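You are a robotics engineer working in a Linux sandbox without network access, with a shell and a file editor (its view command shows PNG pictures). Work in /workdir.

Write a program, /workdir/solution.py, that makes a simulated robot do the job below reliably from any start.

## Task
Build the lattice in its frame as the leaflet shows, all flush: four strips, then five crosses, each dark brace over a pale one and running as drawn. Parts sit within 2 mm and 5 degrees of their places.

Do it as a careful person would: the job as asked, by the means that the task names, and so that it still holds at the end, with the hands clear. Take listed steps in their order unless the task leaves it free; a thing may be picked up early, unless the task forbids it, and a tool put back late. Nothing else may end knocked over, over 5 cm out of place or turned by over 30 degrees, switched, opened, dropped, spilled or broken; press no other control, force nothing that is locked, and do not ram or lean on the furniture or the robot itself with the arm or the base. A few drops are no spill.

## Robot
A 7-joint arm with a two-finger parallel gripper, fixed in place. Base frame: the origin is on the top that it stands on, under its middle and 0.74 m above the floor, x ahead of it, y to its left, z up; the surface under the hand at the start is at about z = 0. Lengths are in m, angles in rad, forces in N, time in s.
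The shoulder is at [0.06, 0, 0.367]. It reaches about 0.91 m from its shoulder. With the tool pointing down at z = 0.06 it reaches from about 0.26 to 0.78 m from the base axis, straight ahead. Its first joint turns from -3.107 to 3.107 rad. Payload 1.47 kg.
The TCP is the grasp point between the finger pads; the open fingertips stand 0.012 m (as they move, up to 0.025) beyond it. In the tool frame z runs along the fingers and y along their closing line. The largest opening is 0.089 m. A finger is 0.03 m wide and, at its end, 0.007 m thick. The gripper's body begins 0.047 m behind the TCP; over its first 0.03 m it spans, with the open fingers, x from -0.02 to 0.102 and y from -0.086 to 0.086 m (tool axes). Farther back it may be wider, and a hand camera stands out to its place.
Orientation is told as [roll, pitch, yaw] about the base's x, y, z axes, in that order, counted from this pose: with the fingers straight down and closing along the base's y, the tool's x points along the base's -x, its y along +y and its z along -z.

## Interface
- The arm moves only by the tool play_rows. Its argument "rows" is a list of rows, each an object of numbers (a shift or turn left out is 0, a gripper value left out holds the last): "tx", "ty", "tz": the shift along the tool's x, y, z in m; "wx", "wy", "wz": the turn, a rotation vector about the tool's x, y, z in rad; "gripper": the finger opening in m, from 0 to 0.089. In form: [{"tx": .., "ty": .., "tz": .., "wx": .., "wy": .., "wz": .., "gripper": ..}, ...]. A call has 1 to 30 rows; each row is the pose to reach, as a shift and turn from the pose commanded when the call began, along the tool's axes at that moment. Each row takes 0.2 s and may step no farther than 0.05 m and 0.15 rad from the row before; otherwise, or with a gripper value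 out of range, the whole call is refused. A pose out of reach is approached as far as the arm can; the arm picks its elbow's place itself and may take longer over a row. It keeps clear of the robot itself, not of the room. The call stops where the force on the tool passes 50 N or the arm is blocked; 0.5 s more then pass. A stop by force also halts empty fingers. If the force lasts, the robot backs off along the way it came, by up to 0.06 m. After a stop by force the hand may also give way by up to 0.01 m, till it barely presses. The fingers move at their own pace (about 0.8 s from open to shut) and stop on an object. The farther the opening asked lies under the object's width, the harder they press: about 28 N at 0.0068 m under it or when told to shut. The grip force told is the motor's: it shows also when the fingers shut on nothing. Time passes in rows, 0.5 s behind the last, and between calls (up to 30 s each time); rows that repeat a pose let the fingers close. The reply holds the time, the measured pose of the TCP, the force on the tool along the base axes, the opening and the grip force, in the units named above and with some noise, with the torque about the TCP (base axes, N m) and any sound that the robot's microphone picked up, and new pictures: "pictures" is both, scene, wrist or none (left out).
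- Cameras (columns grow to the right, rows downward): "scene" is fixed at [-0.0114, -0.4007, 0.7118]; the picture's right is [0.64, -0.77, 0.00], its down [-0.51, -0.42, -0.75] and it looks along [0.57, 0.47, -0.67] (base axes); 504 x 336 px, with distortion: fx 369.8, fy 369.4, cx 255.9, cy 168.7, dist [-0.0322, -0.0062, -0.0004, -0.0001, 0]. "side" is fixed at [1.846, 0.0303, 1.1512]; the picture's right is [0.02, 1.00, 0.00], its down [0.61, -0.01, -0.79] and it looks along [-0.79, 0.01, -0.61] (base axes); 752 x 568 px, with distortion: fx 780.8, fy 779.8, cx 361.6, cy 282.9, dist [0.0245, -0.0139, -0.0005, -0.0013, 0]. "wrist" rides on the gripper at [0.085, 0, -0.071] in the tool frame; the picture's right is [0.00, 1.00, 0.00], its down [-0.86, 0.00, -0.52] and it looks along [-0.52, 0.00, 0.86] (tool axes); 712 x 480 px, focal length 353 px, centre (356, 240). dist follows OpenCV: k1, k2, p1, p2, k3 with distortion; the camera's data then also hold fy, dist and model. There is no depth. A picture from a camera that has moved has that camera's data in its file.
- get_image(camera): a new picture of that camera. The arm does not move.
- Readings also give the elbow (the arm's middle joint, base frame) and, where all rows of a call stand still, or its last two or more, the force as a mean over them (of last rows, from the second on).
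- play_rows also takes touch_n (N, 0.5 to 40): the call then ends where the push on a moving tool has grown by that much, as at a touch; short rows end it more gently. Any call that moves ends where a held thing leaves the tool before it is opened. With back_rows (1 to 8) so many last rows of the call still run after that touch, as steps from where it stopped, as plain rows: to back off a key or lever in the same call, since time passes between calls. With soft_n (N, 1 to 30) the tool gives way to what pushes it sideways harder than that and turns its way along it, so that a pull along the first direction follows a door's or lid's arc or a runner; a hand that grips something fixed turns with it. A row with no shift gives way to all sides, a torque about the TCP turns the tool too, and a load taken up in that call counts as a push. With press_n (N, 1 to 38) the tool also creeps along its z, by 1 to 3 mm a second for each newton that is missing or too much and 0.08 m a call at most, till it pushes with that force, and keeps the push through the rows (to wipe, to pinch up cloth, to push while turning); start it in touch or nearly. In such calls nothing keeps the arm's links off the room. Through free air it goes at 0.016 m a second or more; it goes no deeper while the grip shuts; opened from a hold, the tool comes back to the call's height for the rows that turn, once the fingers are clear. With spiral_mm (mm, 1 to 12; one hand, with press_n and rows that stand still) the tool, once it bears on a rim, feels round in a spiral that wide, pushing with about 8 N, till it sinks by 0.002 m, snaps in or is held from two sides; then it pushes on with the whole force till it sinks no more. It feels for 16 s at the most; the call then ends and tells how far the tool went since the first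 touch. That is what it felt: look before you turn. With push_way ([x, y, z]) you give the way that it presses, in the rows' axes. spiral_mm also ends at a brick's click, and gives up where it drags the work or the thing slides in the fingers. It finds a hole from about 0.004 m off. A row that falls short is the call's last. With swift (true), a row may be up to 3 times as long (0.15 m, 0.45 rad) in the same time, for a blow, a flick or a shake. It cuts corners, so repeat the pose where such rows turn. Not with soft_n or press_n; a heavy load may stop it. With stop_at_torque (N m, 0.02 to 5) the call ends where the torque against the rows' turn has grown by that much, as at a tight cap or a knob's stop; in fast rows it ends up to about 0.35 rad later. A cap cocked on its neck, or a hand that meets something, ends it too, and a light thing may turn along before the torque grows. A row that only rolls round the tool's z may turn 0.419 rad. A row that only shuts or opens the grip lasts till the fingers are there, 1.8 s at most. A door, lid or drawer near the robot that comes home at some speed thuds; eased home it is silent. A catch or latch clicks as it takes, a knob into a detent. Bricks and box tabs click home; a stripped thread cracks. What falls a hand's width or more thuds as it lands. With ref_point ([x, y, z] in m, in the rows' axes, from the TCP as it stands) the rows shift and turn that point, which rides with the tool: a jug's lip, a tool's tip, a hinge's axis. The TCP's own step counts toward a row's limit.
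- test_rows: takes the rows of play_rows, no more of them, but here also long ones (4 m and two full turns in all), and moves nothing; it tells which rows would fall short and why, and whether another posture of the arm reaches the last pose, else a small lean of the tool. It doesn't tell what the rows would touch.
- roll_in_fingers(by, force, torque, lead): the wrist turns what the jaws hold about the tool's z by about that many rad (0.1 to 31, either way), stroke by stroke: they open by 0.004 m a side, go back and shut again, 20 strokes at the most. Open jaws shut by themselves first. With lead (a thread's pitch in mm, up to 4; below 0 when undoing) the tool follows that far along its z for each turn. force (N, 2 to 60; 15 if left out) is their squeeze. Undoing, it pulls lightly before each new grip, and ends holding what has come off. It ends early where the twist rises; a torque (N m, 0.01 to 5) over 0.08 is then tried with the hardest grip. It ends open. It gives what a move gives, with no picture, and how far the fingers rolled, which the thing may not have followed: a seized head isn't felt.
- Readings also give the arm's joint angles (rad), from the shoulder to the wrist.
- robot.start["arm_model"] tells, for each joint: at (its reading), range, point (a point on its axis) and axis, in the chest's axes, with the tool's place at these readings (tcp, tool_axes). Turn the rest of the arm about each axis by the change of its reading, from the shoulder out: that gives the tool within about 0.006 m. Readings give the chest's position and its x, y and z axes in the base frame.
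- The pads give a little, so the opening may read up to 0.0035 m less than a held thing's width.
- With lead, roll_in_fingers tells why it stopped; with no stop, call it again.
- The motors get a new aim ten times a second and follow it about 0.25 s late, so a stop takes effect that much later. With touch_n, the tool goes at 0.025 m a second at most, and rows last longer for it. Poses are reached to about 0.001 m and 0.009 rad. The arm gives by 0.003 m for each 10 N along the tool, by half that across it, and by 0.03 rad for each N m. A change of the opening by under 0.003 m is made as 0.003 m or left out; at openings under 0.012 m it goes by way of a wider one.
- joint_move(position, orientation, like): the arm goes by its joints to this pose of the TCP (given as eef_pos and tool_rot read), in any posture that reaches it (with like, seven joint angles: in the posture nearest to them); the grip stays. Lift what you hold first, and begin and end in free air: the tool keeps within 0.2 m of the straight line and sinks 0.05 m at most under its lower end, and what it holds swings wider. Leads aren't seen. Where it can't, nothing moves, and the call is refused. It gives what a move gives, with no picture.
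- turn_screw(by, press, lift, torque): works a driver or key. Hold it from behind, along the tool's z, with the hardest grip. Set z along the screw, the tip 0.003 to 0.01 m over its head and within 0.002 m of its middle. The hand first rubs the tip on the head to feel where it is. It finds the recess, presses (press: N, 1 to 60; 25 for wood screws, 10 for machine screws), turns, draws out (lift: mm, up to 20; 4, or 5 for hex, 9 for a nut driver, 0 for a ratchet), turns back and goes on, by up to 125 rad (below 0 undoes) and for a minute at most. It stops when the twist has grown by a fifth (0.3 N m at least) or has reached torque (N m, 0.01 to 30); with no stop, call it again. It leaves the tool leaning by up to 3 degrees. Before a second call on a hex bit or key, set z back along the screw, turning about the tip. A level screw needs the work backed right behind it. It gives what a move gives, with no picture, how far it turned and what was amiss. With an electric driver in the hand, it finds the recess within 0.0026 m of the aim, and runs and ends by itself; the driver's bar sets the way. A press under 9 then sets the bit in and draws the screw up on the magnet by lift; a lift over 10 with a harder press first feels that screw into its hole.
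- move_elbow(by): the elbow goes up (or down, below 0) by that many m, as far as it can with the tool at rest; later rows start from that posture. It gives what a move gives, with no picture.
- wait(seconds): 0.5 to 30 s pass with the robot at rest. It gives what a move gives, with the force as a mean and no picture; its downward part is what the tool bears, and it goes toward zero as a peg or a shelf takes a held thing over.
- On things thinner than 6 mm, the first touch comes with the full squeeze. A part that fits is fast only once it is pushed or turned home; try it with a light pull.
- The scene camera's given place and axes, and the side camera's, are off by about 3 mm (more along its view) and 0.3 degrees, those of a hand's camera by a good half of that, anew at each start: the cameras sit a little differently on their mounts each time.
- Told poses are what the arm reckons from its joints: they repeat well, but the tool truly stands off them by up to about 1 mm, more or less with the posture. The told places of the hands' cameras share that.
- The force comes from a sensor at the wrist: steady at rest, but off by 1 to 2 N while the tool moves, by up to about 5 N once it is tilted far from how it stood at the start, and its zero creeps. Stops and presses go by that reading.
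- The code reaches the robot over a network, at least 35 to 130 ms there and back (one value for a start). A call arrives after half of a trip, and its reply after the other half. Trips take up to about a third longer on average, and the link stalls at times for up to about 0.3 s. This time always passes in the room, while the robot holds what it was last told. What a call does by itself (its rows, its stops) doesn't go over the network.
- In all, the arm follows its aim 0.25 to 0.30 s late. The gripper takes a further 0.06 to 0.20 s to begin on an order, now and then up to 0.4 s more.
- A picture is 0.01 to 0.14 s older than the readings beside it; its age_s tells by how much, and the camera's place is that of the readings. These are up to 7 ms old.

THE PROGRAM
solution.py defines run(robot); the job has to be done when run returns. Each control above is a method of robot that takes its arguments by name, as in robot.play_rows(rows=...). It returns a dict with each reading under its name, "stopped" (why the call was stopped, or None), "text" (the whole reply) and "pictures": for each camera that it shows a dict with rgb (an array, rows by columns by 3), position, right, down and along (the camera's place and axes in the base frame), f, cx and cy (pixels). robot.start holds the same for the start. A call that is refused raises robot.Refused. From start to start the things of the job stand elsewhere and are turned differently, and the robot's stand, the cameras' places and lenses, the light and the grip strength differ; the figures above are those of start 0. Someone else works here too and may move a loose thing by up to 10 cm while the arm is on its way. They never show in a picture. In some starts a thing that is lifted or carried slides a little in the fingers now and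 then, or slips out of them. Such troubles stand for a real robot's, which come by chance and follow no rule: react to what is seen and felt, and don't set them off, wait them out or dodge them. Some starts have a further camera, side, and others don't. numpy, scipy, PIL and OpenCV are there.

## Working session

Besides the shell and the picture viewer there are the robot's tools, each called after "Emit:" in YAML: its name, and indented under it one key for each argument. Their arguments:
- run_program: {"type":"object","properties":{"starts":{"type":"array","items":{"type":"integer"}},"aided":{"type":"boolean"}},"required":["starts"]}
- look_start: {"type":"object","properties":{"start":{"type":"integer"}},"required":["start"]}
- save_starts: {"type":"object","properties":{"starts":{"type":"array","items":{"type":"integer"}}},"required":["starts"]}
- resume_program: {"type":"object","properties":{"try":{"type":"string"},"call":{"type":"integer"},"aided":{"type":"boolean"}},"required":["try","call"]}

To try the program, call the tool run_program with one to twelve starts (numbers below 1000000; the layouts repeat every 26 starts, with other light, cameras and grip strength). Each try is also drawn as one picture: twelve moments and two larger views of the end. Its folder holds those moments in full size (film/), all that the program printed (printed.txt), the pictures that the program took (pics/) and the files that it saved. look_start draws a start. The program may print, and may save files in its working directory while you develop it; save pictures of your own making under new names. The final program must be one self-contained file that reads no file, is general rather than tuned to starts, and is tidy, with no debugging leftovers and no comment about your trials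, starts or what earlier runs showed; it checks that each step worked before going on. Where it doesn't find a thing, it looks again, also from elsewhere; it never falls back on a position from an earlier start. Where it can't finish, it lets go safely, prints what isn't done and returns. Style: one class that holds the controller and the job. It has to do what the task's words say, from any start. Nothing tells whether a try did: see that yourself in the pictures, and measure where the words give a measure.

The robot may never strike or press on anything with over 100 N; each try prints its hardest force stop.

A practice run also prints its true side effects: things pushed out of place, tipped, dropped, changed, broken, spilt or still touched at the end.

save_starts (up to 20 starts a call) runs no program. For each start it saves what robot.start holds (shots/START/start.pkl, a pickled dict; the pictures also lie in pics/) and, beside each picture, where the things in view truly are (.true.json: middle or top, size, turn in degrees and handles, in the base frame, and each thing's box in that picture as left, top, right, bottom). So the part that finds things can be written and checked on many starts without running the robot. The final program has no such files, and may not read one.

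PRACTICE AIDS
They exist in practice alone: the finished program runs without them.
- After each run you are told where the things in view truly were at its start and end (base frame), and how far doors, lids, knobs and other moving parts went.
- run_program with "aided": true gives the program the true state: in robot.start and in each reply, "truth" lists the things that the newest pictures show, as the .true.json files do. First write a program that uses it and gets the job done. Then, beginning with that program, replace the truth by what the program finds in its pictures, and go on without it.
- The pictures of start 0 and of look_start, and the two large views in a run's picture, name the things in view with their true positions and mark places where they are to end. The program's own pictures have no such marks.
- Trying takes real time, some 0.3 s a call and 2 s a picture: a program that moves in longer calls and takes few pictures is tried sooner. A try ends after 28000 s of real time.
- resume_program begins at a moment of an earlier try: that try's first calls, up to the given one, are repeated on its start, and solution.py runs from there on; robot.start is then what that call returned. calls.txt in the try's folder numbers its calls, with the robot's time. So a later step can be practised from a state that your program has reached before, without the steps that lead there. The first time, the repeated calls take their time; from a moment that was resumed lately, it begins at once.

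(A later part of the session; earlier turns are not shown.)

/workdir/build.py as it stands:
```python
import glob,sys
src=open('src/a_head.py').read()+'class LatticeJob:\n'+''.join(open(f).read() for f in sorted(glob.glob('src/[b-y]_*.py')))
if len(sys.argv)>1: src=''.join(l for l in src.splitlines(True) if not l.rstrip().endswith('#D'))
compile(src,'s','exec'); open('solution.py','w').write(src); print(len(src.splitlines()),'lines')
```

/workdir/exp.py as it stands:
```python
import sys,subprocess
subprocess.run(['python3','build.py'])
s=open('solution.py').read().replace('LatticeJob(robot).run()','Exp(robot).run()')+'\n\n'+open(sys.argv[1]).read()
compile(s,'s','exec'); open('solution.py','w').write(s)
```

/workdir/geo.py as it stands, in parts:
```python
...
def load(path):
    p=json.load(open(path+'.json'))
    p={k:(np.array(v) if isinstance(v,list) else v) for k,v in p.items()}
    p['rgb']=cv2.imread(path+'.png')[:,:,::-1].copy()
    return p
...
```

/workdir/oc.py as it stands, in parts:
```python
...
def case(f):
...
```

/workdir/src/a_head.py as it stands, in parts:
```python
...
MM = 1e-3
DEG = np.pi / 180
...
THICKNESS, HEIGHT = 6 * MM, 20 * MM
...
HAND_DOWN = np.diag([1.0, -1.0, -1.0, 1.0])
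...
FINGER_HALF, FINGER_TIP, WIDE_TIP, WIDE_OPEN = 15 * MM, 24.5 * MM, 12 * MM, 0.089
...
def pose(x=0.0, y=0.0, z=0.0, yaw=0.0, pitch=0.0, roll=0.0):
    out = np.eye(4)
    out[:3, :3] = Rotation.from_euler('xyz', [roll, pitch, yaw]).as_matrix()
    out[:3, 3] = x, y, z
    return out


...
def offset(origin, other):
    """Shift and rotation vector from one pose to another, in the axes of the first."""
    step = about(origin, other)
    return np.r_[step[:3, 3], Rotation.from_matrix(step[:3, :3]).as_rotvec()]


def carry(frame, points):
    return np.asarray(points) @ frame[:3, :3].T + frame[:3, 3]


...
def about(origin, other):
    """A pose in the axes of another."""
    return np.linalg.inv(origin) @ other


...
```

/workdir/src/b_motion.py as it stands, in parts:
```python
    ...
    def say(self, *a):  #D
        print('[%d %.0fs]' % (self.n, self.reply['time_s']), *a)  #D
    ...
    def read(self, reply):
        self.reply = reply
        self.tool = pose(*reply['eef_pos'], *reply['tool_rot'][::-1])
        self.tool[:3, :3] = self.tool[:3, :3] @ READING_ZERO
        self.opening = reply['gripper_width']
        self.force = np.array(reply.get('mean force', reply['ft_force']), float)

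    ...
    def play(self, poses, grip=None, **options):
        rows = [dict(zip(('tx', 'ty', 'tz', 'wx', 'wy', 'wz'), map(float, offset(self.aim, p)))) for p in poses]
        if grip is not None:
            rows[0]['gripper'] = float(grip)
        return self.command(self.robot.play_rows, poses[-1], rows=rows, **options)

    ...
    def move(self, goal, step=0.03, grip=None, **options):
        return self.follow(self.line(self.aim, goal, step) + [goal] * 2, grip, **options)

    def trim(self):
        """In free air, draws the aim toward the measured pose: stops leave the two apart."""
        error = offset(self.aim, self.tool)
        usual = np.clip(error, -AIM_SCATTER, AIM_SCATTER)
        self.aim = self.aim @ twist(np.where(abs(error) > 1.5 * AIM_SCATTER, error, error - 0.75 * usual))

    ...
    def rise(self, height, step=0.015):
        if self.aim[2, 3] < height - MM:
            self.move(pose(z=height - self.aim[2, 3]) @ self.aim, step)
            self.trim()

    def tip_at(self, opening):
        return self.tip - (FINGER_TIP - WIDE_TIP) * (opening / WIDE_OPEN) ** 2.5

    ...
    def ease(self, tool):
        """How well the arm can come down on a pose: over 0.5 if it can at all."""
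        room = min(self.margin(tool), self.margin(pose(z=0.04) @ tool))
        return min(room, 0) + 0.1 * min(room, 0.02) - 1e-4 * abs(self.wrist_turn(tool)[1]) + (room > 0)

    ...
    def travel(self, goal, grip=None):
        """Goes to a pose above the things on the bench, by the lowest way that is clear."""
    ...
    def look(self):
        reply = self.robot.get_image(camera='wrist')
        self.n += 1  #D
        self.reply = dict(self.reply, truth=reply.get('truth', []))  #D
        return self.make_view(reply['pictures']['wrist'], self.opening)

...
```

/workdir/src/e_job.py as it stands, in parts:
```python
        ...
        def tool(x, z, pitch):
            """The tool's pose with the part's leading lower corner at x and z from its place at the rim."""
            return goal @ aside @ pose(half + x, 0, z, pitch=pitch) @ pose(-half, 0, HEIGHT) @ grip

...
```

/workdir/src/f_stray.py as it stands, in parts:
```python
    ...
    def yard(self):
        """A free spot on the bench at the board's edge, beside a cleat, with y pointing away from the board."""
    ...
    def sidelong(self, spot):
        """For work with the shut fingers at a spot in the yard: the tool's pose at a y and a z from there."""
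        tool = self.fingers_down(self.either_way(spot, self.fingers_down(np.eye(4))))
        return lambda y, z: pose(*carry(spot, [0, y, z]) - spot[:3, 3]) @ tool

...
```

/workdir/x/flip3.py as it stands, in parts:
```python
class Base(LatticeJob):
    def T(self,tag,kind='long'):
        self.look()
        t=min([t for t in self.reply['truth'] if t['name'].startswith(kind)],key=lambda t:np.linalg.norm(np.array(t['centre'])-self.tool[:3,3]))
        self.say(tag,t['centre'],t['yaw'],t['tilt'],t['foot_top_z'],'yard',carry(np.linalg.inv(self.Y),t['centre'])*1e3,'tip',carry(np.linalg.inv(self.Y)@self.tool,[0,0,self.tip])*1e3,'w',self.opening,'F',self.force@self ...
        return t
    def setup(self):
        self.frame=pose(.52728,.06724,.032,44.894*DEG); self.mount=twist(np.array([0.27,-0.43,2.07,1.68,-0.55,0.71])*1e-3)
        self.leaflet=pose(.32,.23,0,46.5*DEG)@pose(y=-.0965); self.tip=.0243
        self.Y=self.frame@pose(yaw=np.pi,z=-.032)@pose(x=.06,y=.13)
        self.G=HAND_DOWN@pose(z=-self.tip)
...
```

Emit:
run_program:
  starts: [7,4,3,1]
  aided: true

```text
start 7: the program ran to its end; ended at 809 s after 427 calls; force stops 0; side effects: none; picture: runs/018_start7/film.png
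truly, at the start (base frame, m): long lattice strip middle [0.357, -0.038, 0.018], turned 167.0 degrees; long lattice strip middle [0.349, -0.071, 0.018], turned 167.0 degrees; short lattice strip middle [0.341, -0.104, 0.018], turned 167.0 degrees; short lattice strip middle [0.333, -0.137, 0.018], turned 167.0 degrees; pale brace middle [0.712, 0.182, 0.018], turned 150.0 degrees; pale brace middle [0.729, 0.211, 0.018], turned 150.0 degrees; pale brace middle [0.746, 0.241, 0.018], turned 150.0 degrees; pale brace middle [0.763, 0.27, 0.018], turned 150.0 degrees; pale brace middle [0.781, 0.299, 0.018], turned 150.0 degrees; dark brace middle [0.617, 0.237, 0.018], turned 150.0 degrees; dark brace middle [0.634, 0.267, 0.018], turned 150.0 degrees; dark brace middle [0.651, 0.296, 0.018], turned 150.0 degrees; dark brace middle [0.669, 0.325, 0.018], turned 150.0 degrees; dark brace middle [0.686, 0.355, 0.018], turned 150.0 degrees; leaflet middle [0.316, 0.224, 0.133], turned 46.0 degrees; brace rack middle [0.699, 0.268, 0.007], turned 60.0 degrees
truly, at the end (base frame, m): long lattice strip middle [0.505, 0.089, 0.022], turned -135.0 degrees; long lattice strip middle [0.549, 0.045, 0.022], turned -135.0 degrees; short lattice strip middle [0.549, 0.089, 0.022], turned 135.0 degrees; short lattice strip middle [0.505, 0.045, 0.022], turned 135.0 degrees; pale brace middle [0.527, -0.02, 0.022], turned 90.0 degrees; pale brace middle [0.439, 0.067, 0.022], turned 180.0 degrees; pale brace middle [0.527, 0.067, 0.022], turned 180.0 degrees; pale brace middle [0.615, 0.067, 0.022], turned -180.0 degrees; pale brace middle [0.527, 0.155, 0.022], turned 90.0 degrees; dark brace middle [0.527, -0.02, 0.022], turned -179.0 degrees; dark brace middle [0.439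, 0.067, 0.022], turned -90.0 degrees; dark brace middle [0.527, 0.067, 0.022], turned -90.0 degrees; dark brace middle [0.614, 0.067, 0.022], turned -90.0 degrees; dark brace middle [0.527, 0.155, 0.022], turned 180.0 degrees; leaflet middle [0.316, 0.224, 0.133], turned 46.0 degrees; brace rack middle [0.699, 0.269, 0.007], turned 60.0 degrees
Trouble with a short strip: it slipped out of the fingers.
Trouble with a dark brace: its end does not meet the wall.
Done 14

start 4: the program ran to its end; ended at 1005 s after 512 calls; force stops 0; side effects: none; picture: runs/018_start4/film.png
truly, at the start (base frame, m): long lattice strip middle [0.682, -0.11, 0.018], turned -139.0 degrees; long lattice strip middle [0.704, -0.136, 0.018], turned -139.0 degrees; short lattice strip middle [0.726, -0.162, 0.018], turned -139.0 degrees; short lattice strip middle [0.748, -0.188, 0.018], turned -139.0 degrees; pale brace middle [0.452, 0.286, 0.018], turned -141.0 degrees; pale brace middle [0.431, 0.312, 0.018], turned -141.0 degrees; pale brace middle [0.409, 0.338, 0.018], turned -141.0 degrees; pale brace middle [0.388, 0.365, 0.018], turned -141.0 degrees; pale brace middle [0.366, 0.391, 0.018], turned -141.0 degrees; dark brace middle [0.367, 0.216, 0.018], turned -141.0 degrees; dark brace middle [0.345, 0.242, 0.018], turned -141.0 degrees; dark brace middle [0.324, 0.269, 0.018], turned -141.0 degrees; dark brace middle [0.302, 0.295, 0.018], turned -141.0 degrees; dark brace middle [0.281, 0.321, 0.018], turned -141.0 degrees; brace rack middle [0.367, 0.304, 0.007], turned 129.0 degrees
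truly, at the end (base frame, m): long lattice strip middle [0.477, 0.01, 0.022], turned -45.0 degrees; long lattice strip middle [0.521, 0.054, 0.022], turned 135.0 degrees; short lattice strip middle [0.477, 0.054, 0.022], turned 45.0 degrees; short lattice strip middle [0.521, 0.01, 0.022], turned 45.0 degrees; pale brace middle [0.586, 0.032, 0.022], turned -180.0 degrees; pale brace middle [0.498, -0.056, 0.022], turned 90.0 degrees; pale brace middle [0.499, 0.032, 0.022], turned -90.0 degrees; pale brace middle [0.498, 0.12, 0.022], turned -90.0 degrees; pale brace middle [0.411, 0.032, 0.022], turned 180.0 degrees; dark brace middle [0.586, 0.032, 0.022], turned -90.0 degrees; dark brace middle [0.498, -0.056, 0.022], turned -180.0 degrees; dark brace middle [0.499, 0.032, 0.022], turned -180.0 degrees; dark brace middle [0.498, 0.12, 0.022], turned -180.0 degrees; dark brace middle [0.411, 0.032, 0.022], turned -90.0 degrees; leaflet middle [0.347, -0.23, 0.133], turned 117.0 degrees; strip rack middle [0.715, -0.149, 0.007], turned 131.0 degrees
Trouble with a long strip: it slipped out of the fingers.
Done 14

start 3: the program ran to its end; ended at 1329 s after 660 calls; force stops 0; side effects: none; picture: runs/018_start3/film.png
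truly, at the start (base frame, m): long lattice strip middle [0.362, -0.119, 0.018], turned 169.0 degrees; long lattice strip middle [0.356, -0.152, 0.018], turned 169.0 degrees; short lattice strip middle [0.349, -0.185, 0.018], turned 169.0 degrees; short lattice strip middle [0.342, -0.219, 0.018], turned 169.0 degrees; pale brace middle [0.628, 0.23, 0.018], turned 103.0 degrees; pale brace middle [0.661, 0.237, 0.018], turned 103.0 degrees; pale brace middle [0.694, 0.245, 0.018], turned 103.0 degrees; pale brace middle [0.727, 0.252, 0.018], turned 103.0 degrees; pale brace middle [0.76, 0.26, 0.018], turned 103.0 degrees; dark brace middle [0.604, 0.337, 0.018], turned 103.0 degrees; dark brace middle [0.637, 0.345, 0.018], turned 103.0 degrees; dark brace middle [0.67, 0.352, 0.018], turned 103.0 degrees; dark brace middle [0.703, 0.36, 0.018], turned 103.0 degrees; dark brace middle [0.737, 0.367, 0.018], turned 103.0 degrees; strip rack middle [0.352, -0.169, 0.007], turned 79.0 degrees
truly, at the end (base frame, m): long lattice strip middle [0.47, 0.124, 0.022], turned -135.0 degrees; long lattice strip middle [0.514, 0.08, 0.022], turned -135.0 degrees; short lattice strip middle [0.513, 0.124, 0.022], turned 135.0 degrees; short lattice strip middle [0.47, 0.081, 0.022], turned 135.0 degrees; pale brace middle [0.492, 0.015, 0.022], turned 90.0 degrees; pale brace middle [0.404, 0.103, 0.022], turned 0.0 degrees; pale brace middle [0.492, 0.102, 0.022], turned 0.0 degrees; pale brace middle [0.579, 0.102, 0.022], turned 180.0 degrees; pale brace middle [0.491, 0.19, 0.022], turned 90.0 degrees; dark brace middle [0.492, 0.015, 0.022], turned -1.0 degrees; dark brace middle [0.404, 0.103, 0.022], turned 90.0 degrees; dark brace middle [0.492, 0.102, 0.022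], turned 90.0 degrees; dark brace middle [0.579, 0.102, 0.022], turned 90.0 degrees; dark brace middle [0.491, 0.19, 0.022], turned -180.0 degrees; leaflet middle [0.286, 0.29, 0.133], turned 51.0 degrees; brace rack middle [0.682, 0.299, 0.007], turned 13.0 degrees
Trouble with a pale brace: it slipped out of the fingers.
Done 14

start 1: the program ran to its end; ended at 719 s after 387 calls; force stops 0; side effects: none; picture: runs/018_start1/film.png
truly, at the start (base frame, m): long lattice strip middle [0.358, -0.117, 0.018], turned 98.0 degrees; long lattice strip middle [0.325, -0.122, 0.018], turned 98.0 degrees; short lattice strip middle [0.291, -0.127, 0.018], turned 98.0 degrees; short lattice strip middle [0.257, -0.132, 0.018], turned 98.0 degrees; pale brace middle [0.715, 0.18, 0.018], turned 151.0 degrees; pale brace middle [0.731, 0.209, 0.018], turned 151.0 degrees; pale brace middle [0.748, 0.239, 0.018], turned 151.0 degrees; pale brace middle [0.765, 0.268, 0.018], turned 151.0 degrees; pale brace middle [0.782, 0.298, 0.018], turned 151.0 degrees; dark brace middle [0.619, 0.234, 0.018], turned 151.0 degrees; dark brace middle [0.636, 0.263, 0.018], turned 151.0 degrees; dark brace middle [0.652, 0.293, 0.018], turned 151.0 degrees; dark brace middle [0.669, 0.323, 0.018], turned 151.0 degrees; dark brace middle [0.686, 0.352, 0.018], turned 151.0 degrees; strip rack middle [0.308, -0.124, 0.007], turned 8.0 degrees
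truly, at the end (base frame, m): long lattice strip middle [0.47, 0.124, 0.022], turned -135.0 degrees; long lattice strip middle [0.514, 0.081, 0.022], turned -135.0 degrees; short lattice strip middle [0.513, 0.124, 0.022], turned 135.0 degrees; short lattice strip middle [0.47, 0.081, 0.022], turned 135.0 degrees; pale brace middle [0.492, 0.015, 0.022], turned -90.0 degrees; pale brace middle [0.404, 0.102, 0.022], turned 180.0 degrees; pale brace middle [0.492, 0.103, 0.022], turned 180.0 degrees; pale brace middle [0.579, 0.102, 0.022], turned -180.0 degrees; pale brace middle [0.491, 0.191, 0.022], turned 90.0 degrees; dark brace middle [0.492, 0.015, 0.022], turned -179.0 degrees; dark brace middle [0.403, 0.102, 0.022], turned -90.0 degrees; dark brace middle [0.492, 0.103, 0.022], turned -90.0 degrees; dark brace middle [0.579, 0.102, 0.022], turned -90.0 degrees; dark brace middle [0.491, 0.19, 0.022], turned -180.0 degrees; leaflet middle [0.367, 0.358, 0.133], turned 37.0 degrees; brace rack middle [0.7, 0.266, 0.007], turned 61.0 degrees
Done 14
```

```bash
cd /workdir; cat > rec.py <<'E'
import sys,re
for d in sys.argv[1:]:
    print('=====',d); on=False; L=open(d+'/log.txt').read().splitlines()
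    for i,l in enumerate(L):
        if l.startswith('Trouble') and not on:
            on=True; print('-----'); print('\n'.join(x[:170] for x in L[max(0,i-2):i]))
        if on and 'settled' in l: on=False
        if on and 'the force on the tool changed' not in l and not l.startswith('rack') and 'frame share' not in l: print(l[:170])
E
python3 rec.py runs/018_start{7,4,3}
```

```text
===== runs/018_start7
-----
[113 219s] grip 0.0061 20.5 err [-0.12  0.17  0.17  4.    2.    0.89]
[114 221s] stop stopped in row 6: the held thing left the tool; the commande [-0.49  0.33  0.16] [ 344.  -139.6   54. ] []
Trouble with a short strip: it slipped out of the fingers.
[119 232s] stop None [-0.4  0.4  0.1] [ 334.3 -106.   199.8] ['out of reach, approached as far as the arm can']
[125 243s]    truly [ 333. -137.   18.] 167.0 0 [0.008, 0.028]
   stray short [ 333.68 -136.31   18.58] [ -0.62   0.01 166.69] scores [17.77 17.74 17.43 17.39] share 1.00 before -1.10
[125 243s]    standing share 1.00 [ 333.78 -136.32   27.75] ends -0.0
[125 243s] GRASP short faces lean 0 q7 -0.2 margin 0.084
[128 250s] part short score 1.25 share 1.00 fit [ 0.05 -0.07  0.02 -0.15] grow 0.38
[131 255s] grip 0.0061 20.8 err [-0.16  0.43 -0.23  0.    0.    1.15]
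[135 262s]    TRUE [-0.95 -0.29  0.59] 1 [0.087, 0.107]
[135 262s] held share 0.95 [ 0.11  0.16  0.03  0.   -0.21  0.5 ] grow 0.42 w 0.0061
-----
[341 646s]    [ 2.05 -3.  ] [ 2.54 -0.14 -2.92] [-0.  3.] F [-0.18  0.1  -0.12]
[342 648s]    [ 3.05 -3.  ] [ 3.44 -0.64 -2.82] [-0.5  3.1] F [-0.21  0.09  0.02]
Trouble with a dark brace: its end does not meet the wall.
[344 652s] SET DOWN ease 1.00
[356 676s]    truly [677.  -5.  10.] -135.0 0 [0.0, 0.02]
   stray dark [677.33  -4.59  10.8 ] [-0.73  0.73 44.35] scores [13.73 12.89 12.8  13.67] share 0.92 before -18.68
[356 676s]    standing share 0.97 [677.49  -4.24  19.86] ends 0.1
[356 676s] GRASP dark faces lean 0 q7 -0.8 margin 0.086
[359 684s] part dark score 1.28 share 1.00 fit [ 0.02 -0.03 -0.02 -1.83] grow -0.08
[362 690s] grip 0.0061 20.5 err [ 0.44  0.01  0.04 -2.   -0.    1.19]
[366 696s]    TRUE [-0.66 -0.81  0.56] 1 [0.087, 0.107]
[366 696s] held share 0.79 [-0.62 -0.85  0.13  0.    1.07 -0.27] grow -0.03 w 0.0061
===== runs/018_start4
-----
[30 61s] grip 0.006 27.4 err [ 0.25  0.21 -0.13 -0.   -3.   -2.89]
[33 67s] stop stopped in row 8: the held thing left the tool; the commande [ 0.   0.8 -0.1] [578.9 -44.6 112.4] []
Trouble with a long strip: it slipped out of the fingers.
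[37 77s] stop None [ 0.2  0.  -0.1] [548.3 -68.9 199.9] ['out of reach, approached as far as the arm can']
[43 88s]    truly [601. -63.   3.] -135.0 90 [0.0, 0.006]
   stray long [600.8  -63.52   5.65] [118.24  -0.41  45.43] scores [28.23 27.43 27.4  28.21] share 0.98 before -23.43
[43 88s] DRAG [67.38 68.38  0.  ] merit 0.20
[56 122s]    truly [655.  -9.   3.] -135.0 90 [0.0, 0.006]
   stray long [654.99  -9.36   3.64] [107.84   0.33  45.24] scores [31.75 31.76 30.94 30.94] share 0.98 before -21.78
[56 122s] DRAG [-67.6  -68.17   0.  ] merit 0.26
[65 149s] stop None [ 0.3  0.3 -0.1] [ 501.2 -102.   198.9] ['out of reach, approached as far as the arm can']
[71 160s]    truly [602. -66.   3.] -135.0 90 [0.0, 0.006]
   stray long [601.84 -66.28   3.43] [102.33  -0.21  45.27] scores [33.21 32.32 32.28 33.12] share 0.99 before -27.04
[71 160s] DRAG [ 8.52 -8.45  0.  ] merit 0.92
[79 181s] stop None [0.3 0.3 0.1] [ 523.5 -100.2  200. ] ['out of reach, approached as far as the arm can']
[85 192s]    truly [611. -73.   3.] -135.0 90 [0.0, 0.006]
   stray long [611.17 -73.29   2.64] [87.13  0.02 45.34] scores [33.74 33.73 32.74 32.69] share 0.99 before -29.06
[85 192s] ANYHOW [-0.01 21.21 -5.93] lean 0 opening 29.3 bite 4.6
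[86 194s] stop None [0.2 0.1 0. ] [ 601.5 -108.6  199.6] ['out of reach, approached as far as the arm can']
[90 207s]    width 20.0 short by 1.4
[92 211s] SET DOWN ease 1.00
[99 225s] stop None [ 0.1  0.1 -0.1] [502.4 129.2 199.3] ['out of reach, approached as far as the arm can']
[105 236s]    truly [569. 187.   3.] -45.0 90 [0.0, 0.006]
   stray long [568.77 186.99   1.92] [ 94.6   -0.24 135.  ] scores [34.09 34.08 32.68 32.66] share 1.00 before -26.05
[109 249s] ROLL UP wall 6.7
[114 261s]    width 13.2
[124 278s]    truly [550. 167.  10.] -45.0 0 [0.0, 0.02]
   stray long [549.76 166.74  10.75] [ -1.45  -0.39 134.57] scores [18.16 17.91 17.84 18.14] share 0.99 before -12.90
[124 278s]    standing share 0.97 [549.53 166.89  19.66] ends -0.0
[124 278s] ANYHOW [ 0.18 -0.65 15.85] lean 0 opening 16.5 bite 8.3
[128 293s]    width 6.0 short by 0.6
[130 296s] SET DOWN ease 1.00
[142 319s]    truly [565. 185.  10.] -45.0 0 [0.0, 0.02]
   stray long [564.9  184.64  10.4 ] [ -0.77  -0.16 135.02] scores [19.34 19.33 19.   19.02] share 1.00 before -17.35
[142 319s]    standing share 0.96 [565.09 184.35  19.92] ends -0.0
[142 319s] GRASP long faces lean 0 q7 1.1 margin 0.134
[145 328s] part long score 1.26 share 0.98 fit [0.04 0.21 0.04 0.01] grow 0.24
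[148 334s] grip 0.006 27.2 err [-0.71 -0.46  0.26 -2.   -0.    2.79]
[152 340s]    TRUE [-0.42  0.16  0.14] 0 [0.087, 0.107]
[152 340s] held share 0.94 [-0.21 -0.33  0.03 -0.    1.47  0.18] grow 0.23 w 0.006
===== runs/018_start3
-----
[240 454s] grip 0.0768 23.8 err [-0.1  -0.51 -0.39 -1.47 -3.43 -4.24]
[243 460s] stop stopped in row 9: the held thing left the tool; the commande [0.1 0.  0.1] [522.1 198.9 113.2] []
Trouble with a pale brace: it slipped out of the fingers.
[252 478s]    truly [597. 217.   3.] 104.0 90 [0.0, 0.006]
   stray pale [596.72 217.84   2.98] [ 88.04   0.87 104.61] scores [34.57 34.56 33.65 33.61] share 0.99 before -27.39
[260 491s]    truly [597. 217.   3.] 104.0 90 [0.0, 0.006]
   stray pale [596.09 217.42   3.8 ] [ 75.84   0.6  103.74] scores [34.52 34.53 33.82 33.83] share 0.99 before -27.09
[260 491s] DRAG [-66.38  69.35   0.  ] merit 0.23
[274 527s]    truly [547. 273.   3.] 104.0 90 [0.0, 0.006]
   stray pale [546.2  272.95   2.36] [ 90.05   0.56 103.78] scores [34.75 34.74 33.72 33.71] share 1.00 before -27.13
[274 527s] ANYHOW [ -0.21  21.72 -10.02] lean 0 opening 30.0 bite 5.0
[278 541s]    width 20.1 short by 1.3
[280 545s] SET DOWN ease 1.00
[292 570s]    truly [644.  34.   3.] 45.0 90 [0.0, 0.006]
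   stray pale [643.78  34.08   2.04] [85.6   0.85 45.06] scores [35.06 35.05 33.82 33.79] share 1.00 before -28.75
[297 586s] ROLL UP wall 6.4
[302 598s]    width 18.2
[312 616s]    truly [631.  47.   3.] 45.0 90 [0.0, 0.006]
   stray pale [631.08  46.21   4.36] [115.44  -0.94  45.  ] scores [31.64 30.54 30.51 31.59] share 0.98 before -23.86
[317 630s] ROLL UP wall 6.3
[322 642s]    width 8.8
[332 660s]    truly [636.  47.   3.] 45.0 90 [0.0, 0.006]
   stray pale [635.45  46.96   2.55] [85.34  0.68 45.34] scores [33.93 33.93 32.76 32.72] share 0.99 before -27.82
[337 675s] ROLL UP wall 6.4
[342 686s]    width 19.8
[352 705s]    truly [634.  49.   3.] 45.0 90 [0.0, 0.006]
   stray pale [633.97  49.04   4.52] [117.18   0.25  45.09] scores [30.99 29.59 29.88 30.34] share 0.98 before -23.76
[357 719s] ROLL UP wall 6.4
[362 731s]    width 8.2
[367 739s] stop None [0.5 0.1 0.3] [547.   23.7 197.9] ['out of reach, approached as far as the arm can']
[373 750s]    truly [637.  48.   3.] 45.0 90 [0.0, 0.006]
   stray pale [636.61  47.68   2.92] [86.12  1.37 44.68] scores [33.94 33.93 32.77 32.78] share 0.99 before -27.90
[378 765s] ROLL UP wall 6.4
[383 776s]    width 19.5
[388 785s] stop None [0.3 0.1 0.2] [552.4  20.5 199.6] ['out of reach, approached as far as the arm can']
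[394 796s]    truly [634.  50.   3.] 45.0 90 [0.0, 0.006]
   stray pale [634.52  49.56   4.71] [118.     0.31  44.85] scores [29.71 30.66 30.64 29.69] share 0.98 before -23.58
[399 810s] ROLL UP wall 6.4
[404 822s]    width 9.9
[414 840s]    truly [636.  47.   3.] 45.0 90 [0.0, 0.006]
   stray pale [635.81  47.     3.25] [88.58  0.87 45.18] scores [33.89 33.89 32.73 32.72] share 0.98 before -28.01
[419 855s] ROLL UP wall 6.7
[424 867s]    width 19.8
[429 874s] stop None [0.2 0.2 0.2] [550.5  21.5 199.4] ['out of reach, approached as far as the arm can']
[435 885s]    truly [633.  49.   3.] 45.0 90 [0.0, 0.006]
   stray pale [633.01  48.02   4.67] [117.71  -0.3   44.68] scores [30.82 30.81 29.67 29.64] share 0.98 before -23.56
[440 900s] ROLL UP wall 6.4
[445 912s]    width 20.2
[450 920s] stop None [0.2 0.2 0. ] [546.4  23.  199.4] ['out of reach, approached as far as the arm can']
[456 931s]    truly [632.  48.   3.] 45.0 90 [0.0, 0.006]
   stray pale [632.72  47.73   4.96] [116.83  -0.03  44.86] scores [30.71 29.66 29.6  30.68] share 0.98 before -23.80
[461 945s] ROLL UP wall 6.3
[466 957s]    width 18.0
[476 975s]    truly [632.  47.   3.] 45.0 90 [0.0, 0.006]
   stray pale [632.26  46.98   4.59] [117.03  -0.61  44.95] scores [30.88 29.81 29.75 30.85] share 0.98 before -23.74
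[481 989s] ROLL UP wall 6.5
[486 1001s]    width 12.9
[491 1009s] stop None [0.2 0.1 0.1] [544.4  22.7 199.4] ['out of reach, approached as far as the arm can']
[497 1020s]    truly [626.  52.  10.] 45.0 0 [0.0, 0.02]
   stray pale [626.22  51.46  13.12] [-5.23  0.2  44.45] scores [14.85 15.1  15.04 14.77] share 0.93 before -14.09
[497 1020s]    standing share 0.95 [625.98  51.85  20.08] ends -0.0
[497 1020s] ANYHOW [-0.08 -5.14 13.21] lean 0 opening 16.8 bite 10.5
[501 1034s]    width 6.0 short by 0.8
[503 1038s] SET DOWN ease 1.00
[510 1051s] stop None [-0.1  0.2 -0.1] [549.8  16.3 199.2] ['out of reach, approached as far as the arm can']
[516 1062s]    truly [645.  34.  10.] 45.0 0 [0.0, 0.02]
   stray pale [644.05  33.91  10.92] [-0.78  0.61 44.28] scores [18.25 17.83 17.8  18.2 ] share 0.99 before -18.45
[516 1062s]    standing share 0.96 [644.11  34.08  19.9 ] ends -0.1
[516 1062s] GRASP pale faces lean 0 q7 -0.7 margin 0.118
[519 1070s] part pale score 1.15 share 1.00 fit [-0.07 -0.08 -0.04  0.42] grow 0.34
[522 1075s] grip 0.006 23.8 err [ 0.29  0.19 -0.24 -2.   -2.   -3.25]
[526 1082s]    TRUE [-0.34 -0.03  0.63] 0 [0.087, 0.107]
[526 1082s] held share 0.73 [-0.12  0.2  -0.   -0.    2.77  0.18] grow 0.42 w 0.006
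```

```bash
cd /workdir; ls runs/018_start3/*.pkl; sed -n 288,304p runs/018_start3/calls.txt | cut -c1-200; cat > mkbase.py <<'E'
"""python3 mkbase.py case.pkl -> prints a Base class restoring that state"""
import pickle,sys,numpy as np
c=pickle.load(open(sys.argv[1],'rb'))['state']
def r(x):
    if isinstance(x,np.ndarray): return 'np.array(%r)'%x.tolist()
    if isinstance(x,dict): return '{'+','.join('%r:%s'%(k,r(v)) for k,v in x.items())+'}'
    if isinstance(x,list): return '['+','.join(map(r,x))+']'
    if isinstance(x,tuple): return '('+','.join(map(r,x))+',)'
    if isinstance(x,set): return 'set('+r(list(x))+')'
    return repr(float(x)) if isinstance(x,(np.floating,)) else repr(x)
g=pickle.load(open(sys.argv[1],'rb'))['views'][0]['gain']
print('class Base(LatticeJob):\n    def setup(self):')
for k,v in c.items(): print('        self.%s=%s'%(k,r(v)))
print('        self.gain=np.float32(%r)'%g.tolist())
print('''    def T(self,tag,kind,Y):
        self.look()
        t=min([t for t in self.reply['truth'] if t['name'].startswith(kind)],key=lambda t:np.linalg.norm(np.array(t['centre'])-Y[:3,3]))
        c=carry(np.linalg.inv(Y),t['centre'])
        self.say(tag,'part',c*1e3,'tilt',t['tilt'],'top',t['foot_top_z'],'tip',carry(np.linalg.inv(Y)@self.tool,[0,0,self.tip])*1e3,'F',self.force@Y[:3,:3])
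        return c,t['tilt']
''')
E
python3 mkbase.py runs/018_start3/case292.pkl > x/base3.py
cat x/base3.py > x/r1.py; cat >> x/r1.py <<'E'
class Exp(Base):
    def run(self):
        self.setup(); K='pale'; Y=self.yard()
        c,_=self.T('start',K,Y); spot=Y@pose(c[0])
        at=self.sidelong(spot)
        for rep in range(3):
            c,tilt=self.T('rep',K,spot); y=c[1]
            if tilt<20:
                self.travel(at(-0.008,0.04),0.0); self.move(at(-0.008,0.015),3*MM); self.move(at(y+0.004,0.015),2*MM); self.rise(0.06)
                c,tilt=self.T('knocked',K,spot); y=c[1]
            def push(start):
                self.move(at(start, 0.025), 0.01); self.trim()
                self.move(at(start, MM), 3 * MM, touch_n=4)
                self.move(at(0, MM), 2 * MM, touch_n=5)
                return offset(spot, self.tool)[1] - offset(spot, at(0, 0))[1]
            self.travel(at(y + 0.024, 0.035), 0.0)
            wall = push(y + 0.024) - HEIGHT
            self.T('pushed wall %.1f'%(wall*1e3),K,spot)
            angles = np.linspace(4, 84, 19) * DEG
            radii = HEIGHT - 1.7 * MM + 1.3 * MM * np.sin(np.minimum(2 * angles, np.pi / 2))
            arc = [at(wall + radius * np.cos(angle), radius * np.sin(angle)) for angle, radius in zip(angles, radii)]
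            for k in range(0,19,2):
                self.play(arc[k:k+2]+arc[k:k+2][-1:]); self.T('  arc %d'%k,K,spot)
            self.move(at(wall + 2 * MM, 0.026), 3 * MM); self.T('lifted',K,spot)
            width = push(wall + 0.018) - wall; self.T('pushed %.1f'%(width*1e3),K,spot)
            self.move(at(wall + width + 4 * MM, MM), 2 * MM); self.T('back',K,spot)
            self.move(at(wall + width + 4 * MM, 0.03), 0.01)
E
python3 exp.py x/r1.py
```

```text
runs/018_start3/case252.pkl
runs/018_start3/case260.pkl
runs/018_start3/case274.pkl
runs/018_start3/case292.pkl
runs/018_start3/case312.pkl
runs/018_start3/case332.pkl
runs/018_start3/case352.pkl
runs/018_start3/case373.pkl
runs/018_start3/case394.pkl
runs/018_start3/case414.pkl
runs/018_start3/case435.pkl
runs/018_start3/case456.pkl
runs/018_start3/case476.pkl
runs/018_start3/case497.pkl
runs/018_start3/case516.pkl
288 561.0 s get_image
289 564.9 s play_rows
290 564.9 s get_image
291 569.6 s play_rows
292 569.6 s get_image
293 575.5 s play_rows
294 577.5 s play_rows
295 578.9 s play_rows
296 581.8 s play_rows
297 585.8 s play_rows
298 590.6 s play_rows
299 592.2 s play_rows
300 593.6 s play_rows
301 596.0 s play_rows
302 597.5 s play_rows
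303 599.4 s play_rows
304 601.1 s play_rows
1325 lines
```

Emit:
resume_program:
  try: "018_start3"
  call: 292
  aided: true

```text
start 3: the program ran to its end; ended at 673 s after 107 calls; force stops 0; side effects: none; picture: runs/019_start3/film.png
truly, at the start (base frame, m): long lattice strip middle [0.362, -0.119, 0.018], turned 169.0 degrees; long lattice strip middle [0.356, -0.152, 0.018], turned 169.0 degrees; short lattice strip middle [0.349, -0.185, 0.018], turned 169.0 degrees; short lattice strip middle [0.342, -0.219, 0.018], turned 169.0 degrees; pale brace middle [0.628, 0.23, 0.018], turned 103.0 degrees; pale brace middle [0.661, 0.237, 0.018], turned 103.0 degrees; pale brace middle [0.694, 0.245, 0.018], turned 103.0 degrees; pale brace middle [0.727, 0.252, 0.018], turned 103.0 degrees; pale brace middle [0.76, 0.26, 0.018], turned 103.0 degrees; dark brace middle [0.604, 0.337, 0.018], turned 103.0 degrees; dark brace middle [0.637, 0.345, 0.018], turned 103.0 degrees; dark brace middle [0.67, 0.352, 0.018], turned 103.0 degrees; dark brace middle [0.703, 0.36, 0.018], turned 103.0 degrees; dark brace middle [0.737, 0.367, 0.018], turned 103.0 degrees; strip rack middle [0.352, -0.169, 0.007], turned 79.0 degrees
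truly, at the end (base frame, m): long lattice strip middle [0.47, 0.124, 0.022], turned -135.0 degrees; long lattice strip middle [0.513, 0.081, 0.022], turned -135.0 degrees; short lattice strip middle [0.514, 0.124, 0.022], turned 135.0 degrees; short lattice strip middle [0.47, 0.081, 0.022], turned 135.0 degrees; pale brace middle [0.492, 0.015, 0.022], turned 90.0 degrees; pale brace middle [0.404, 0.102, 0.022], turned 0.0 degrees; pale brace middle [0.492, 0.102, 0.022], turned 1.0 degrees; pale brace middle [0.579, 0.102, 0.022], turned 179.0 degrees; pale brace middle [0.63, 0.046, 0.003], turned 45.0 degrees; dark brace middle [0.604, 0.337, 0.018], turned 103.0 degrees; dark brace middle [0.637, 0.345, 0.018], turned 103.0 degrees; dark brace middle [0.67, 0.352, 0.018], turned 103.0 degrees; dark brace middle [0.703, 0.36, 0.018], turned 103.0 degrees; dark brace middle [0.737, 0.367, 0.018], turned 103.0 degrees; brace rack middle [0.682, 0.299, 0.007], turned 13.0 degrees; strip rack middle [0.352, -0.169, 0.007], turned 78.0 degrees
```

```bash
cd /workdir; grep -v "stop stopped" runs/019_start3/log.txt | cut -c1-150
```

```text
[1 570s] start part [ 0.09 28.55  3.  ] tilt 90 top [0.0, 0.006] tip [ 29.26  45.73 175.2 ] F [0.21 0.21 0.5 ]
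[2 570s] rep part [-0.   28.55  3.  ] tilt 90 top [0.0, 0.006] tip [ 29.17  45.73 175.2 ] F [0.21 0.21 0.5 ]
[8 585s] pushed wall 6.4 part [ 0.73 10.88  3.  ] tilt 89 top [0.0, 0.006] tip [ 0.5  26.49  1.6 ] F [-0.14  1.56  0.4 ]
[10 587s]   arc 0 part [ 0.03 10.17  3.  ] tilt 89 top [0.0, 0.007] tip [ 0.26 26.26  1.7 ] F [1.55 3.68 0.4 ]
[12 588s]   arc 2 part [ 0.03 10.17  3.  ] tilt 88 top [0.0, 0.007] tip [ 0.1 25.7  5.5] F [0.56 3.68 0.5 ]
[14 589s]   arc 4 part [ 0.03 10.17  3.  ] tilt 90 top [0.0, 0.006] tip [-0.13 23.08  7.6 ] F [0.07 0.21 0.3 ]
[16 591s]   arc 6 part [ 0.03 10.17  3.  ] tilt 90 top [0.0, 0.006] tip [ 0.08 22.02 11.2 ] F [0.07 0.21 0.4 ]
[18 592s]   arc 8 part [ 0.03 10.17  3.  ] tilt 90 top [0.0, 0.006] tip [-0.27 20.25 13.3 ] F [0.14 0.28 0.3 ]
[20 593s]   arc 10 part [ 0.03 10.17  3.  ] tilt 90 top [0.0, 0.006] tip [ 0.02 17.42 15.2 ] F [0.07 0.35 0.3 ]
[22 594s]   arc 12 part [ 0.03 10.17  3.  ] tilt 90 top [0.0, 0.006] tip [-0.05 15.09 17.3 ] F [0.14 0.28 0.4 ]
[24 596s]   arc 14 part [ 0.03 10.17  3.  ] tilt 90 top [0.0, 0.006] tip [-0.12 12.9  18.1 ] F [-0.    0.28  0.3 ]
[26 597s]   arc 16 part [ 0.03 10.17  3.  ] tilt 90 top [0.0, 0.006] tip [-0.05 10.14 19.1 ] F [0.21 0.07 0.3 ]
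[28 598s]   arc 18 part [ 0.03 10.17  3.  ] tilt 90 top [0.0, 0.006] tip [-0.11  7.8  19.  ] F [0.14 0.28 0.3 ]
[30 600s] lifted part [ 0.03 10.17  3.  ] tilt 90 top [0.0, 0.006] tip [-0.4   8.09 25.8 ] F [0.07 0.21 0.14]
[34 605s] pushed 17.5 part [ 0.02 11.58  3.  ] tilt 90 top [0.0, 0.006] tip [ 0.12 23.75  6.1 ] F [-0.    0.14  0.4 ]
[36 608s] back part [-0.69 15.12  9.  ] tilt 134 top [0.0, 0.018] tip [-0.9  30.16  3.5 ] F [0.54 1.37 4.91]
[38 609s] rep part [ 0.03 10.17  3.  ] tilt 90 top [0.0, 0.006] tip [-0.45 28.53 29.4 ] F [0.02 0.06 0.35]
[43 617s] pushed wall 6.4 part [ 0.73 10.88  3.  ] tilt 90 top [0.0, 0.006] tip [ 0.52 26.37  1.  ] F [0.35 1.63 0.2 ]
[45 618s]   arc 0 part [ 0.03 10.17  4.  ] tilt 86 top [0.0, 0.008] tip [ 0.24 26.41  2.5 ] F [0.7 3.4 0.2]
[47 620s]   arc 2 part [-1.39 10.17  3.  ] tilt 90 top [0.0, 0.006] tip [-1.38 24.1   5.9 ] F [0.35 1.2  1.  ]
[49 621s]   arc 4 part [ 0.03 10.17  3.  ] tilt 90 top [0.0, 0.006] tip [-0.89 23.55  7.8 ] F [-0.21  0.35  0.2 ]
[51 622s]   arc 6 part [ 0.03 10.17  3.  ] tilt 90 top [0.0, 0.006] tip [-0.81 22.54 11.  ] F [-0.07  0.21  0.1 ]
[53 624s]   arc 8 part [ 0.03 10.17  3.  ] tilt 90 top [0.0, 0.006] tip [-1.16 20.35 13.1 ] F [-0.14  0.28  0.2 ]
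[55 625s]   arc 10 part [ 0.03 10.17  3.  ] tilt 90 top [0.0, 0.006] tip [-0.88 17.9  15.  ] F [-0.07  0.21  0.2 ]
[57 626s]   arc 12 part [ 0.03 10.17  3.  ] tilt 90 top [0.0, 0.006] tip [-0.52 15.33 17.2 ] F [-0.    0.28  0.3 ]
[59 628s]   arc 14 part [ 0.03 10.17  3.  ] tilt 90 top [0.0, 0.006] tip [-0.66 12.79 18.4 ] F [-0.07  0.21  0.4 ]
[61 629s]   arc 16 part [ 0.03 10.17  3.  ] tilt 90 top [0.0, 0.006] tip [-0.94  9.53 19.2 ] F [0.07 0.21 0.2 ]
[63 630s]   arc 18 part [ 0.03 10.17  3.  ] tilt 90 top [0.0, 0.006] tip [-0.51  8.07 19.2 ] F [-0.07  0.35  0.3 ]
[65 632s] lifted part [ 0.03 10.17  3.  ] tilt 90 top [0.0, 0.006] tip [-0.58  8.14 25.6 ] F [-0.08  0.15  0.18]
[69 637s] pushed 17.6 part [ 1.44 10.17  3.  ] tilt 89 top [0.0, 0.006] tip [-0.09 24.06  6.  ] F [-0.64  1.34  0.4 ]
[71 639s] back part [ 0.02 14.41  9.  ] tilt 134 top [0.0, 0.018] tip [-1.49 29.73  3.5 ] F [0.32 1.81 4.54]
[73 641s] rep part [ 1.44 11.59  3.  ] tilt 90 top [0.0, 0.006] tip [-0.87 27.94 29.7 ] F [-0.03  0.01  0.35]
[78 649s] pushed wall 6.8 part [ 1.44 10.17  3.  ] tilt 89 top [0.0, 0.007] tip [-0.16 26.67  1.9 ] F [-0.    1.56  0.1 ]
[80 650s]   arc 0 part [ 1.44 10.17  3.  ] tilt 89 top [0.0, 0.007] tip [-0.04 26.58  1.9 ] F [-0.64  3.04  0.1 ]
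[82 651s]   arc 2 part [ 1.44 10.17  3.  ] tilt 87 top [0.0, 0.007] tip [ 0.17 26.08  5.1 ] F [-0.64  3.04  0.2 ]
[84 652s]   arc 4 part [ 1.44 10.17  3.  ] tilt 90 top [0.0, 0.006] tip [-0.01 23.48  7.3 ] F [-0.21  0.21  0.3 ]
[86 654s]   arc 6 part [ 1.44 10.17  3.  ] tilt 90 top [0.0, 0.006] tip [ 0.2  22.33  9.6 ] F [-0.21  0.07  0.4 ]
[88 655s]   arc 8 part [ 1.44 10.17  3.  ] tilt 90 top [0.0, 0.006] tip [ 0.37 20.14 12.1 ] F [-0.28  0.14  0.2 ]
[90 656s]   arc 10 part [ 1.44 10.17  3.  ] tilt 90 top [0.0, 0.006] tip [ 0.28 17.88 14.1 ] F [-0.21  0.21 -0.1 ]
[92 658s]   arc 12 part [ 1.44 10.17  3.  ] tilt 90 top [0.0, 0.006] tip [ 0.14 15.47 16.5 ] F [-0.35  0.21  0.1 ]
[94 659s]   arc 14 part [ 1.44 10.17  3.  ] tilt 90 top [0.0, 0.006] tip [ 0.07 13.   17.5 ] F [-0.14  0.28  0.  ]
[96 660s]   arc 16 part [ 1.44 10.17  3.  ] tilt 90 top [0.0, 0.006] tip [ 0.43 10.24 18.2 ] F [-0.21  0.07  0.1 ]
[98 661s]   arc 18 part [ 1.44 10.17  3.  ] tilt 90 top [0.0, 0.006] tip [ 0.22  7.91 18.1 ] F [-0.28  0.14  0.1 ]
[100 663s] lifted part [ 1.44 10.17  3.  ] tilt 90 top [0.0, 0.006] tip [ 0.17  8.05 24.6 ] F [-0.16  0.04  0.14]
[104 669s] pushed 19.6 part [ 1.44 10.17  3.  ] tilt 90 top [0.0, 0.006] tip [ 0.   26.44  3.4 ] F [-0.43  1.98  0.6 ]
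[106 671s] back part [ 1.44 10.17  3.  ] tilt 90 top [0.0, 0.006] tip [-0.52 29.8   0.  ] F [-0.2   0.04  0.44]
```

```bash
cd /workdir; cat x/base3.py > x/r2.py; cat >> x/r2.py <<'E'
class Exp(Base):
    def run(self):
        self.setup(); K='pale'; Y=self.yard()
        c,_=self.T('start',K,Y); spot=Y@pose(c[0])
        at0=self.sidelong(spot)
        for mode,inter in [('pad',1.0),('pad',1.0),('pad',2.0),('pad',0.5),('side',1.0),('side',1.0),('side',2.0)]:
            c,tilt=self.T('rep %s %.1f'%(mode,inter),K,spot); y=c[1]
            if tilt<20 or tilt>160:
                self.travel(at0(-0.008,0.04),0.0); self.move(at0(-0.008,0.015),3*MM); self.move(at0(y+0.002,0.015),2*MM); self.rise(0.06)
                c,tilt=self.T('knocked',K,spot); y=c[1]
            if mode=='pad':
                w=WIDE_OPEN; z0=3.3*MM; u0=0
                hands=[pose(roll=-22*DEG)@pose(y=-w/2,yaw=a)@HAND_DOWN@pose(z=-self.tip_at(w)) for a in (0,np.pi)]
            else:
                w=0.0; z0=2*MM; u0=0
                hands=[pose(y=FINGER_HALF,yaw=a)@HAND_DOWN@pose(z=-self.tip_at(w)) for a in (np.pi/2,-np.pi/2)]
            hand=max(hands,key=lambda h:self.ease(spot@h))
            at=lambda y,z: spot@pose(0,y,z)@hand
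            self.travel(at(y + 0.018, 0.035), w)
            self.move(at(y+0.018,z0),3*MM,touch_n=4)
            self.move(at(0.014,z0),2*MM,touch_n=4)
            here=about(spot,self.tool@np.linalg.inv(hand))[1:3,3]
            wall=here[0]-HEIGHT
            self.T('pushed wall %.1f z %.1f'%(wall*1e3,here[1]*1e3),K,spot)
            angles = np.linspace(4, 84, 14) * DEG
            h=3*MM
            arc=[at(wall+(HEIGHT-inter*MM)*np.cos(a)+(THICKNESS-h)*np.sin(a),(HEIGHT-inter*MM)*np.sin(a)+h*np.cos(a)) for a in angles]
            self.play(arc+arc[-1:]); self.T('  arc',K,spot)
            self.rise(self.aim[2,3]+0.025,4*MM); self.T('lifted',K,spot)
E
python3 exp.py x/r2.py
```

```text
1325 lines
```

Emit:
resume_program:
  try: "018_start3"
  call: 292
  aided: true

```text
start 3: the program ran to its end; ended at 675 s after 65 calls; force stops 0; side effects: none; picture: runs/020_start3/film.png
truly, at the start (base frame, m): long lattice strip middle [0.362, -0.119, 0.018], turned 169.0 degrees; long lattice strip middle [0.356, -0.152, 0.018], turned 169.0 degrees; short lattice strip middle [0.349, -0.185, 0.018], turned 169.0 degrees; short lattice strip middle [0.342, -0.219, 0.018], turned 169.0 degrees; pale brace middle [0.628, 0.23, 0.018], turned 103.0 degrees; pale brace middle [0.661, 0.237, 0.018], turned 103.0 degrees; pale brace middle [0.694, 0.245, 0.018], turned 103.0 degrees; pale brace middle [0.727, 0.252, 0.018], turned 103.0 degrees; pale brace middle [0.76, 0.26, 0.018], turned 103.0 degrees; dark brace middle [0.604, 0.337, 0.018], turned 103.0 degrees; dark brace middle [0.637, 0.345, 0.018], turned 103.0 degrees; dark brace middle [0.67, 0.352, 0.018], turned 103.0 degrees; dark brace middle [0.703, 0.36, 0.018], turned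 103.0 degrees; dark brace middle [0.737, 0.367, 0.018], turned 103.0 degrees; strip rack middle [0.352, -0.169, 0.007], turned 79.0 degrees
truly, at the end (base frame, m): long lattice strip middle [0.47, 0.124, 0.022], turned -135.0 degrees; long lattice strip middle [0.513, 0.081, 0.022], turned -135.0 degrees; short lattice strip middle [0.514, 0.124, 0.022], turned 135.0 degrees; short lattice strip middle [0.47, 0.081, 0.022], turned 135.0 degrees; pale brace middle [0.492, 0.015, 0.022], turned 90.0 degrees; pale brace middle [0.404, 0.102, 0.022], turned 0.0 degrees; pale brace middle [0.492, 0.102, 0.022], turned 1.0 degrees; pale brace middle [0.579, 0.102, 0.022], turned 179.0 degrees; pale brace middle [0.63, 0.046, 0.003], turned 45.0 degrees; dark brace middle [0.604, 0.337, 0.018], turned 103.0 degrees; dark brace middle [0.637, 0.345, 0.018], turned 103.0 degrees; dark brace middle [0.67, 0.352, 0.018], turned 103.0 degrees; dark brace middle [0.703, 0.36, 0.018], turned 103.0 degrees; dark brace middle [0.737, 0.367, 0.018], turned 103.0 degrees; brace rack middle [0.682, 0.299, 0.007], turned 13.0 degrees; strip rack middle [0.352, -0.169, 0.007], turned 78.0 degrees
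```

```bash
cd /workdir; grep -v "stop stopped" runs/020_start3/log.txt | cut -c1-150
```

```text
[1 570s] start part [ 0.09 28.55  3.  ] tilt 90 top [0.0, 0.006] tip [ 29.26  45.73 175.4 ] F [0.21 0.21 0.5 ]
[2 570s] rep pad 1.0 part [-0.   28.55  3.  ] tilt 90 top [0.0, 0.006] tip [ 29.17  45.73 175.4 ] F [0.21 0.21 0.5 ]
[7 584s] pushed wall -0.5 z 4.3 part [ 0.73 10.88  3.  ] tilt 89 top [0.0, 0.006] tip [  0.64 -26.49   9.  ] F [-0.14  2.4  -0.3 ]
[9 588s]   arc part [ 0.73 10.88  3.  ] tilt 90 top [0.0, 0.006] tip [ -0.41 -41.53  24.23] F [ 0.07  1.2  -0.3 ]
[11 591s] lifted part [ 0.73 10.88  3.  ] tilt 90 top [0.0, 0.006] tip [ -0.55 -41.39  49.13] F [ 0.15  1.2  -0.24]
[12 591s] rep pad 1.0 part [ 0.73 10.88  3.  ] tilt 90 top [0.0, 0.006] tip [ -0.55 -41.39  49.13] F [ 0.15  1.2  -0.24]
[16 598s] pushed wall -0.3 z 4.1 part [ 0.73 10.88  3.  ] tilt 89 top [0.0, 0.006] tip [  0.42 -26.29   9.06] F [ 0.21  2.19 -0.2 ]
[18 602s]   arc part [ 0.73 10.88  3.  ] tilt 90 top [0.0, 0.006] tip [ -0.4  -41.75  23.88] F [ 0.07  1.06 -0.4 ]
[20 604s] lifted part [ 0.73 10.88  3.  ] tilt 90 top [0.0, 0.006] tip [ -0.4  -41.47  48.78] F [ 0.08  1.2  -0.43]
[21 604s] rep pad 2.0 part [ 0.73 10.88  3.  ] tilt 90 top [0.0, 0.006] tip [ -0.4  -41.47  48.78] F [ 0.08  1.2  -0.43]
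[25 611s] pushed wall -0.4 z 3.5 part [ 0.73 10.88  3.  ] tilt 90 top [0.0, 0.006] tip [ -0.35 -26.36   8.46] F [-0.    2.26 -0.3 ]
[27 615s]   arc part [ 1.44 10.17  3.  ] tilt 90 top [0.0, 0.006] tip [  0.27 -42.38  22.56] F [-0.    1.27 -0.3 ]
[29 617s] lifted part [ 1.44 10.17  3.  ] tilt 90 top [0.0, 0.006] tip [ -0.15 -41.95  48.16] F [-0.01  1.14 -0.4 ]
[30 617s] rep pad 0.5 part [ 1.44 10.17  3.  ] tilt 90 top [0.0, 0.006] tip [ -0.15 -41.95  48.16] F [-0.01  1.14 -0.4 ]
[34 625s] pushed wall -0.7 z 4.3 part [ 1.44 10.17  3.  ] tilt 89 top [0.0, 0.006] tip [  0.13 -26.7    8.87] F [-0.    2.26 -0.5 ]
[36 628s]   arc part [ 1.44 10.17  3.  ] tilt 90 top [0.0, 0.006] tip [  0.17 -41.33  24.48] F [-0.14  1.27 -0.5 ]
[38 631s] lifted part [ 1.44 10.17  3.  ] tilt 90 top [0.0, 0.006] tip [ -0.19 -40.97  49.68] F [-0.14  1.08 -0.59]
[39 631s] rep side 1.0 part [ 1.44 10.17  3.  ] tilt 90 top [0.0, 0.006] tip [ -0.19 -40.97  49.68] F [-0.14  1.08 -0.59]
[43 641s] pushed wall 0.2 z 2.2 part [ 1.44 10.17  3.  ] tilt 90 top [0.0, 0.006] tip [ 0.13 35.18  2.2 ] F [-0.07  1.06  0.5 ]
[45 645s]   arc part [ 1.44 10.17  3.  ] tilt 90 top [0.0, 0.006] tip [-0.48 19.69 19.4 ] F [-0.    0.28  0.2 ]
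[47 647s] lifted part [ 1.44 10.17  3.  ] tilt 90 top [0.0, 0.006] tip [-0.27 19.9  43.1 ] F [0.03 0.04 0.18]
[48 647s] rep side 1.0 part [ 1.44 10.17  3.  ] tilt 90 top [0.0, 0.006] tip [-0.27 19.9  43.1 ] F [0.03 0.04 0.18]
[52 655s] pushed wall 0.1 z 2.9 part [ 1.44 10.17  3.  ] tilt 88 top [0.0, 0.007] tip [ 0.34 35.06  2.9 ] F [-0.07  1.34  0.2 ]
[54 658s]   arc part [ 1.44 10.17  3.  ] tilt 90 top [0.0, 0.006] tip [-0.48 19.88 18.5 ] F [-0.21  0.21  0.2 ]
[56 661s] lifted part [ 1.44 10.17  3.  ] tilt 90 top [0.0, 0.006] tip [ 0.08 19.88 43.1 ] F [-0.18  0.13  0.14]
[57 661s] rep side 2.0 part [ 1.44 10.17  3.  ] tilt 90 top [0.0, 0.006] tip [ 0.08 19.88 43.1 ] F [-0.18  0.13  0.14]
[61 668s] pushed wall -0.0 z 2.1 part [ 1.44 10.17  3.  ] tilt 90 top [0.0, 0.006] tip [-0.51 34.99  2.1 ] F [-0.14  0.99  0.3 ]
[63 672s]   arc part [ 1.44 10.17  3.  ] tilt 90 top [0.0, 0.006] tip [ 0.4  19.45 17.9 ] F [-0.35  0.21  0.1 ]
[65 675s] lifted part [ 1.44 10.17  3.  ] tilt 90 top [0.0, 0.006] tip [ 0.11 20.16 43.6 ] F [-0.05 -0.04  0.07]
```

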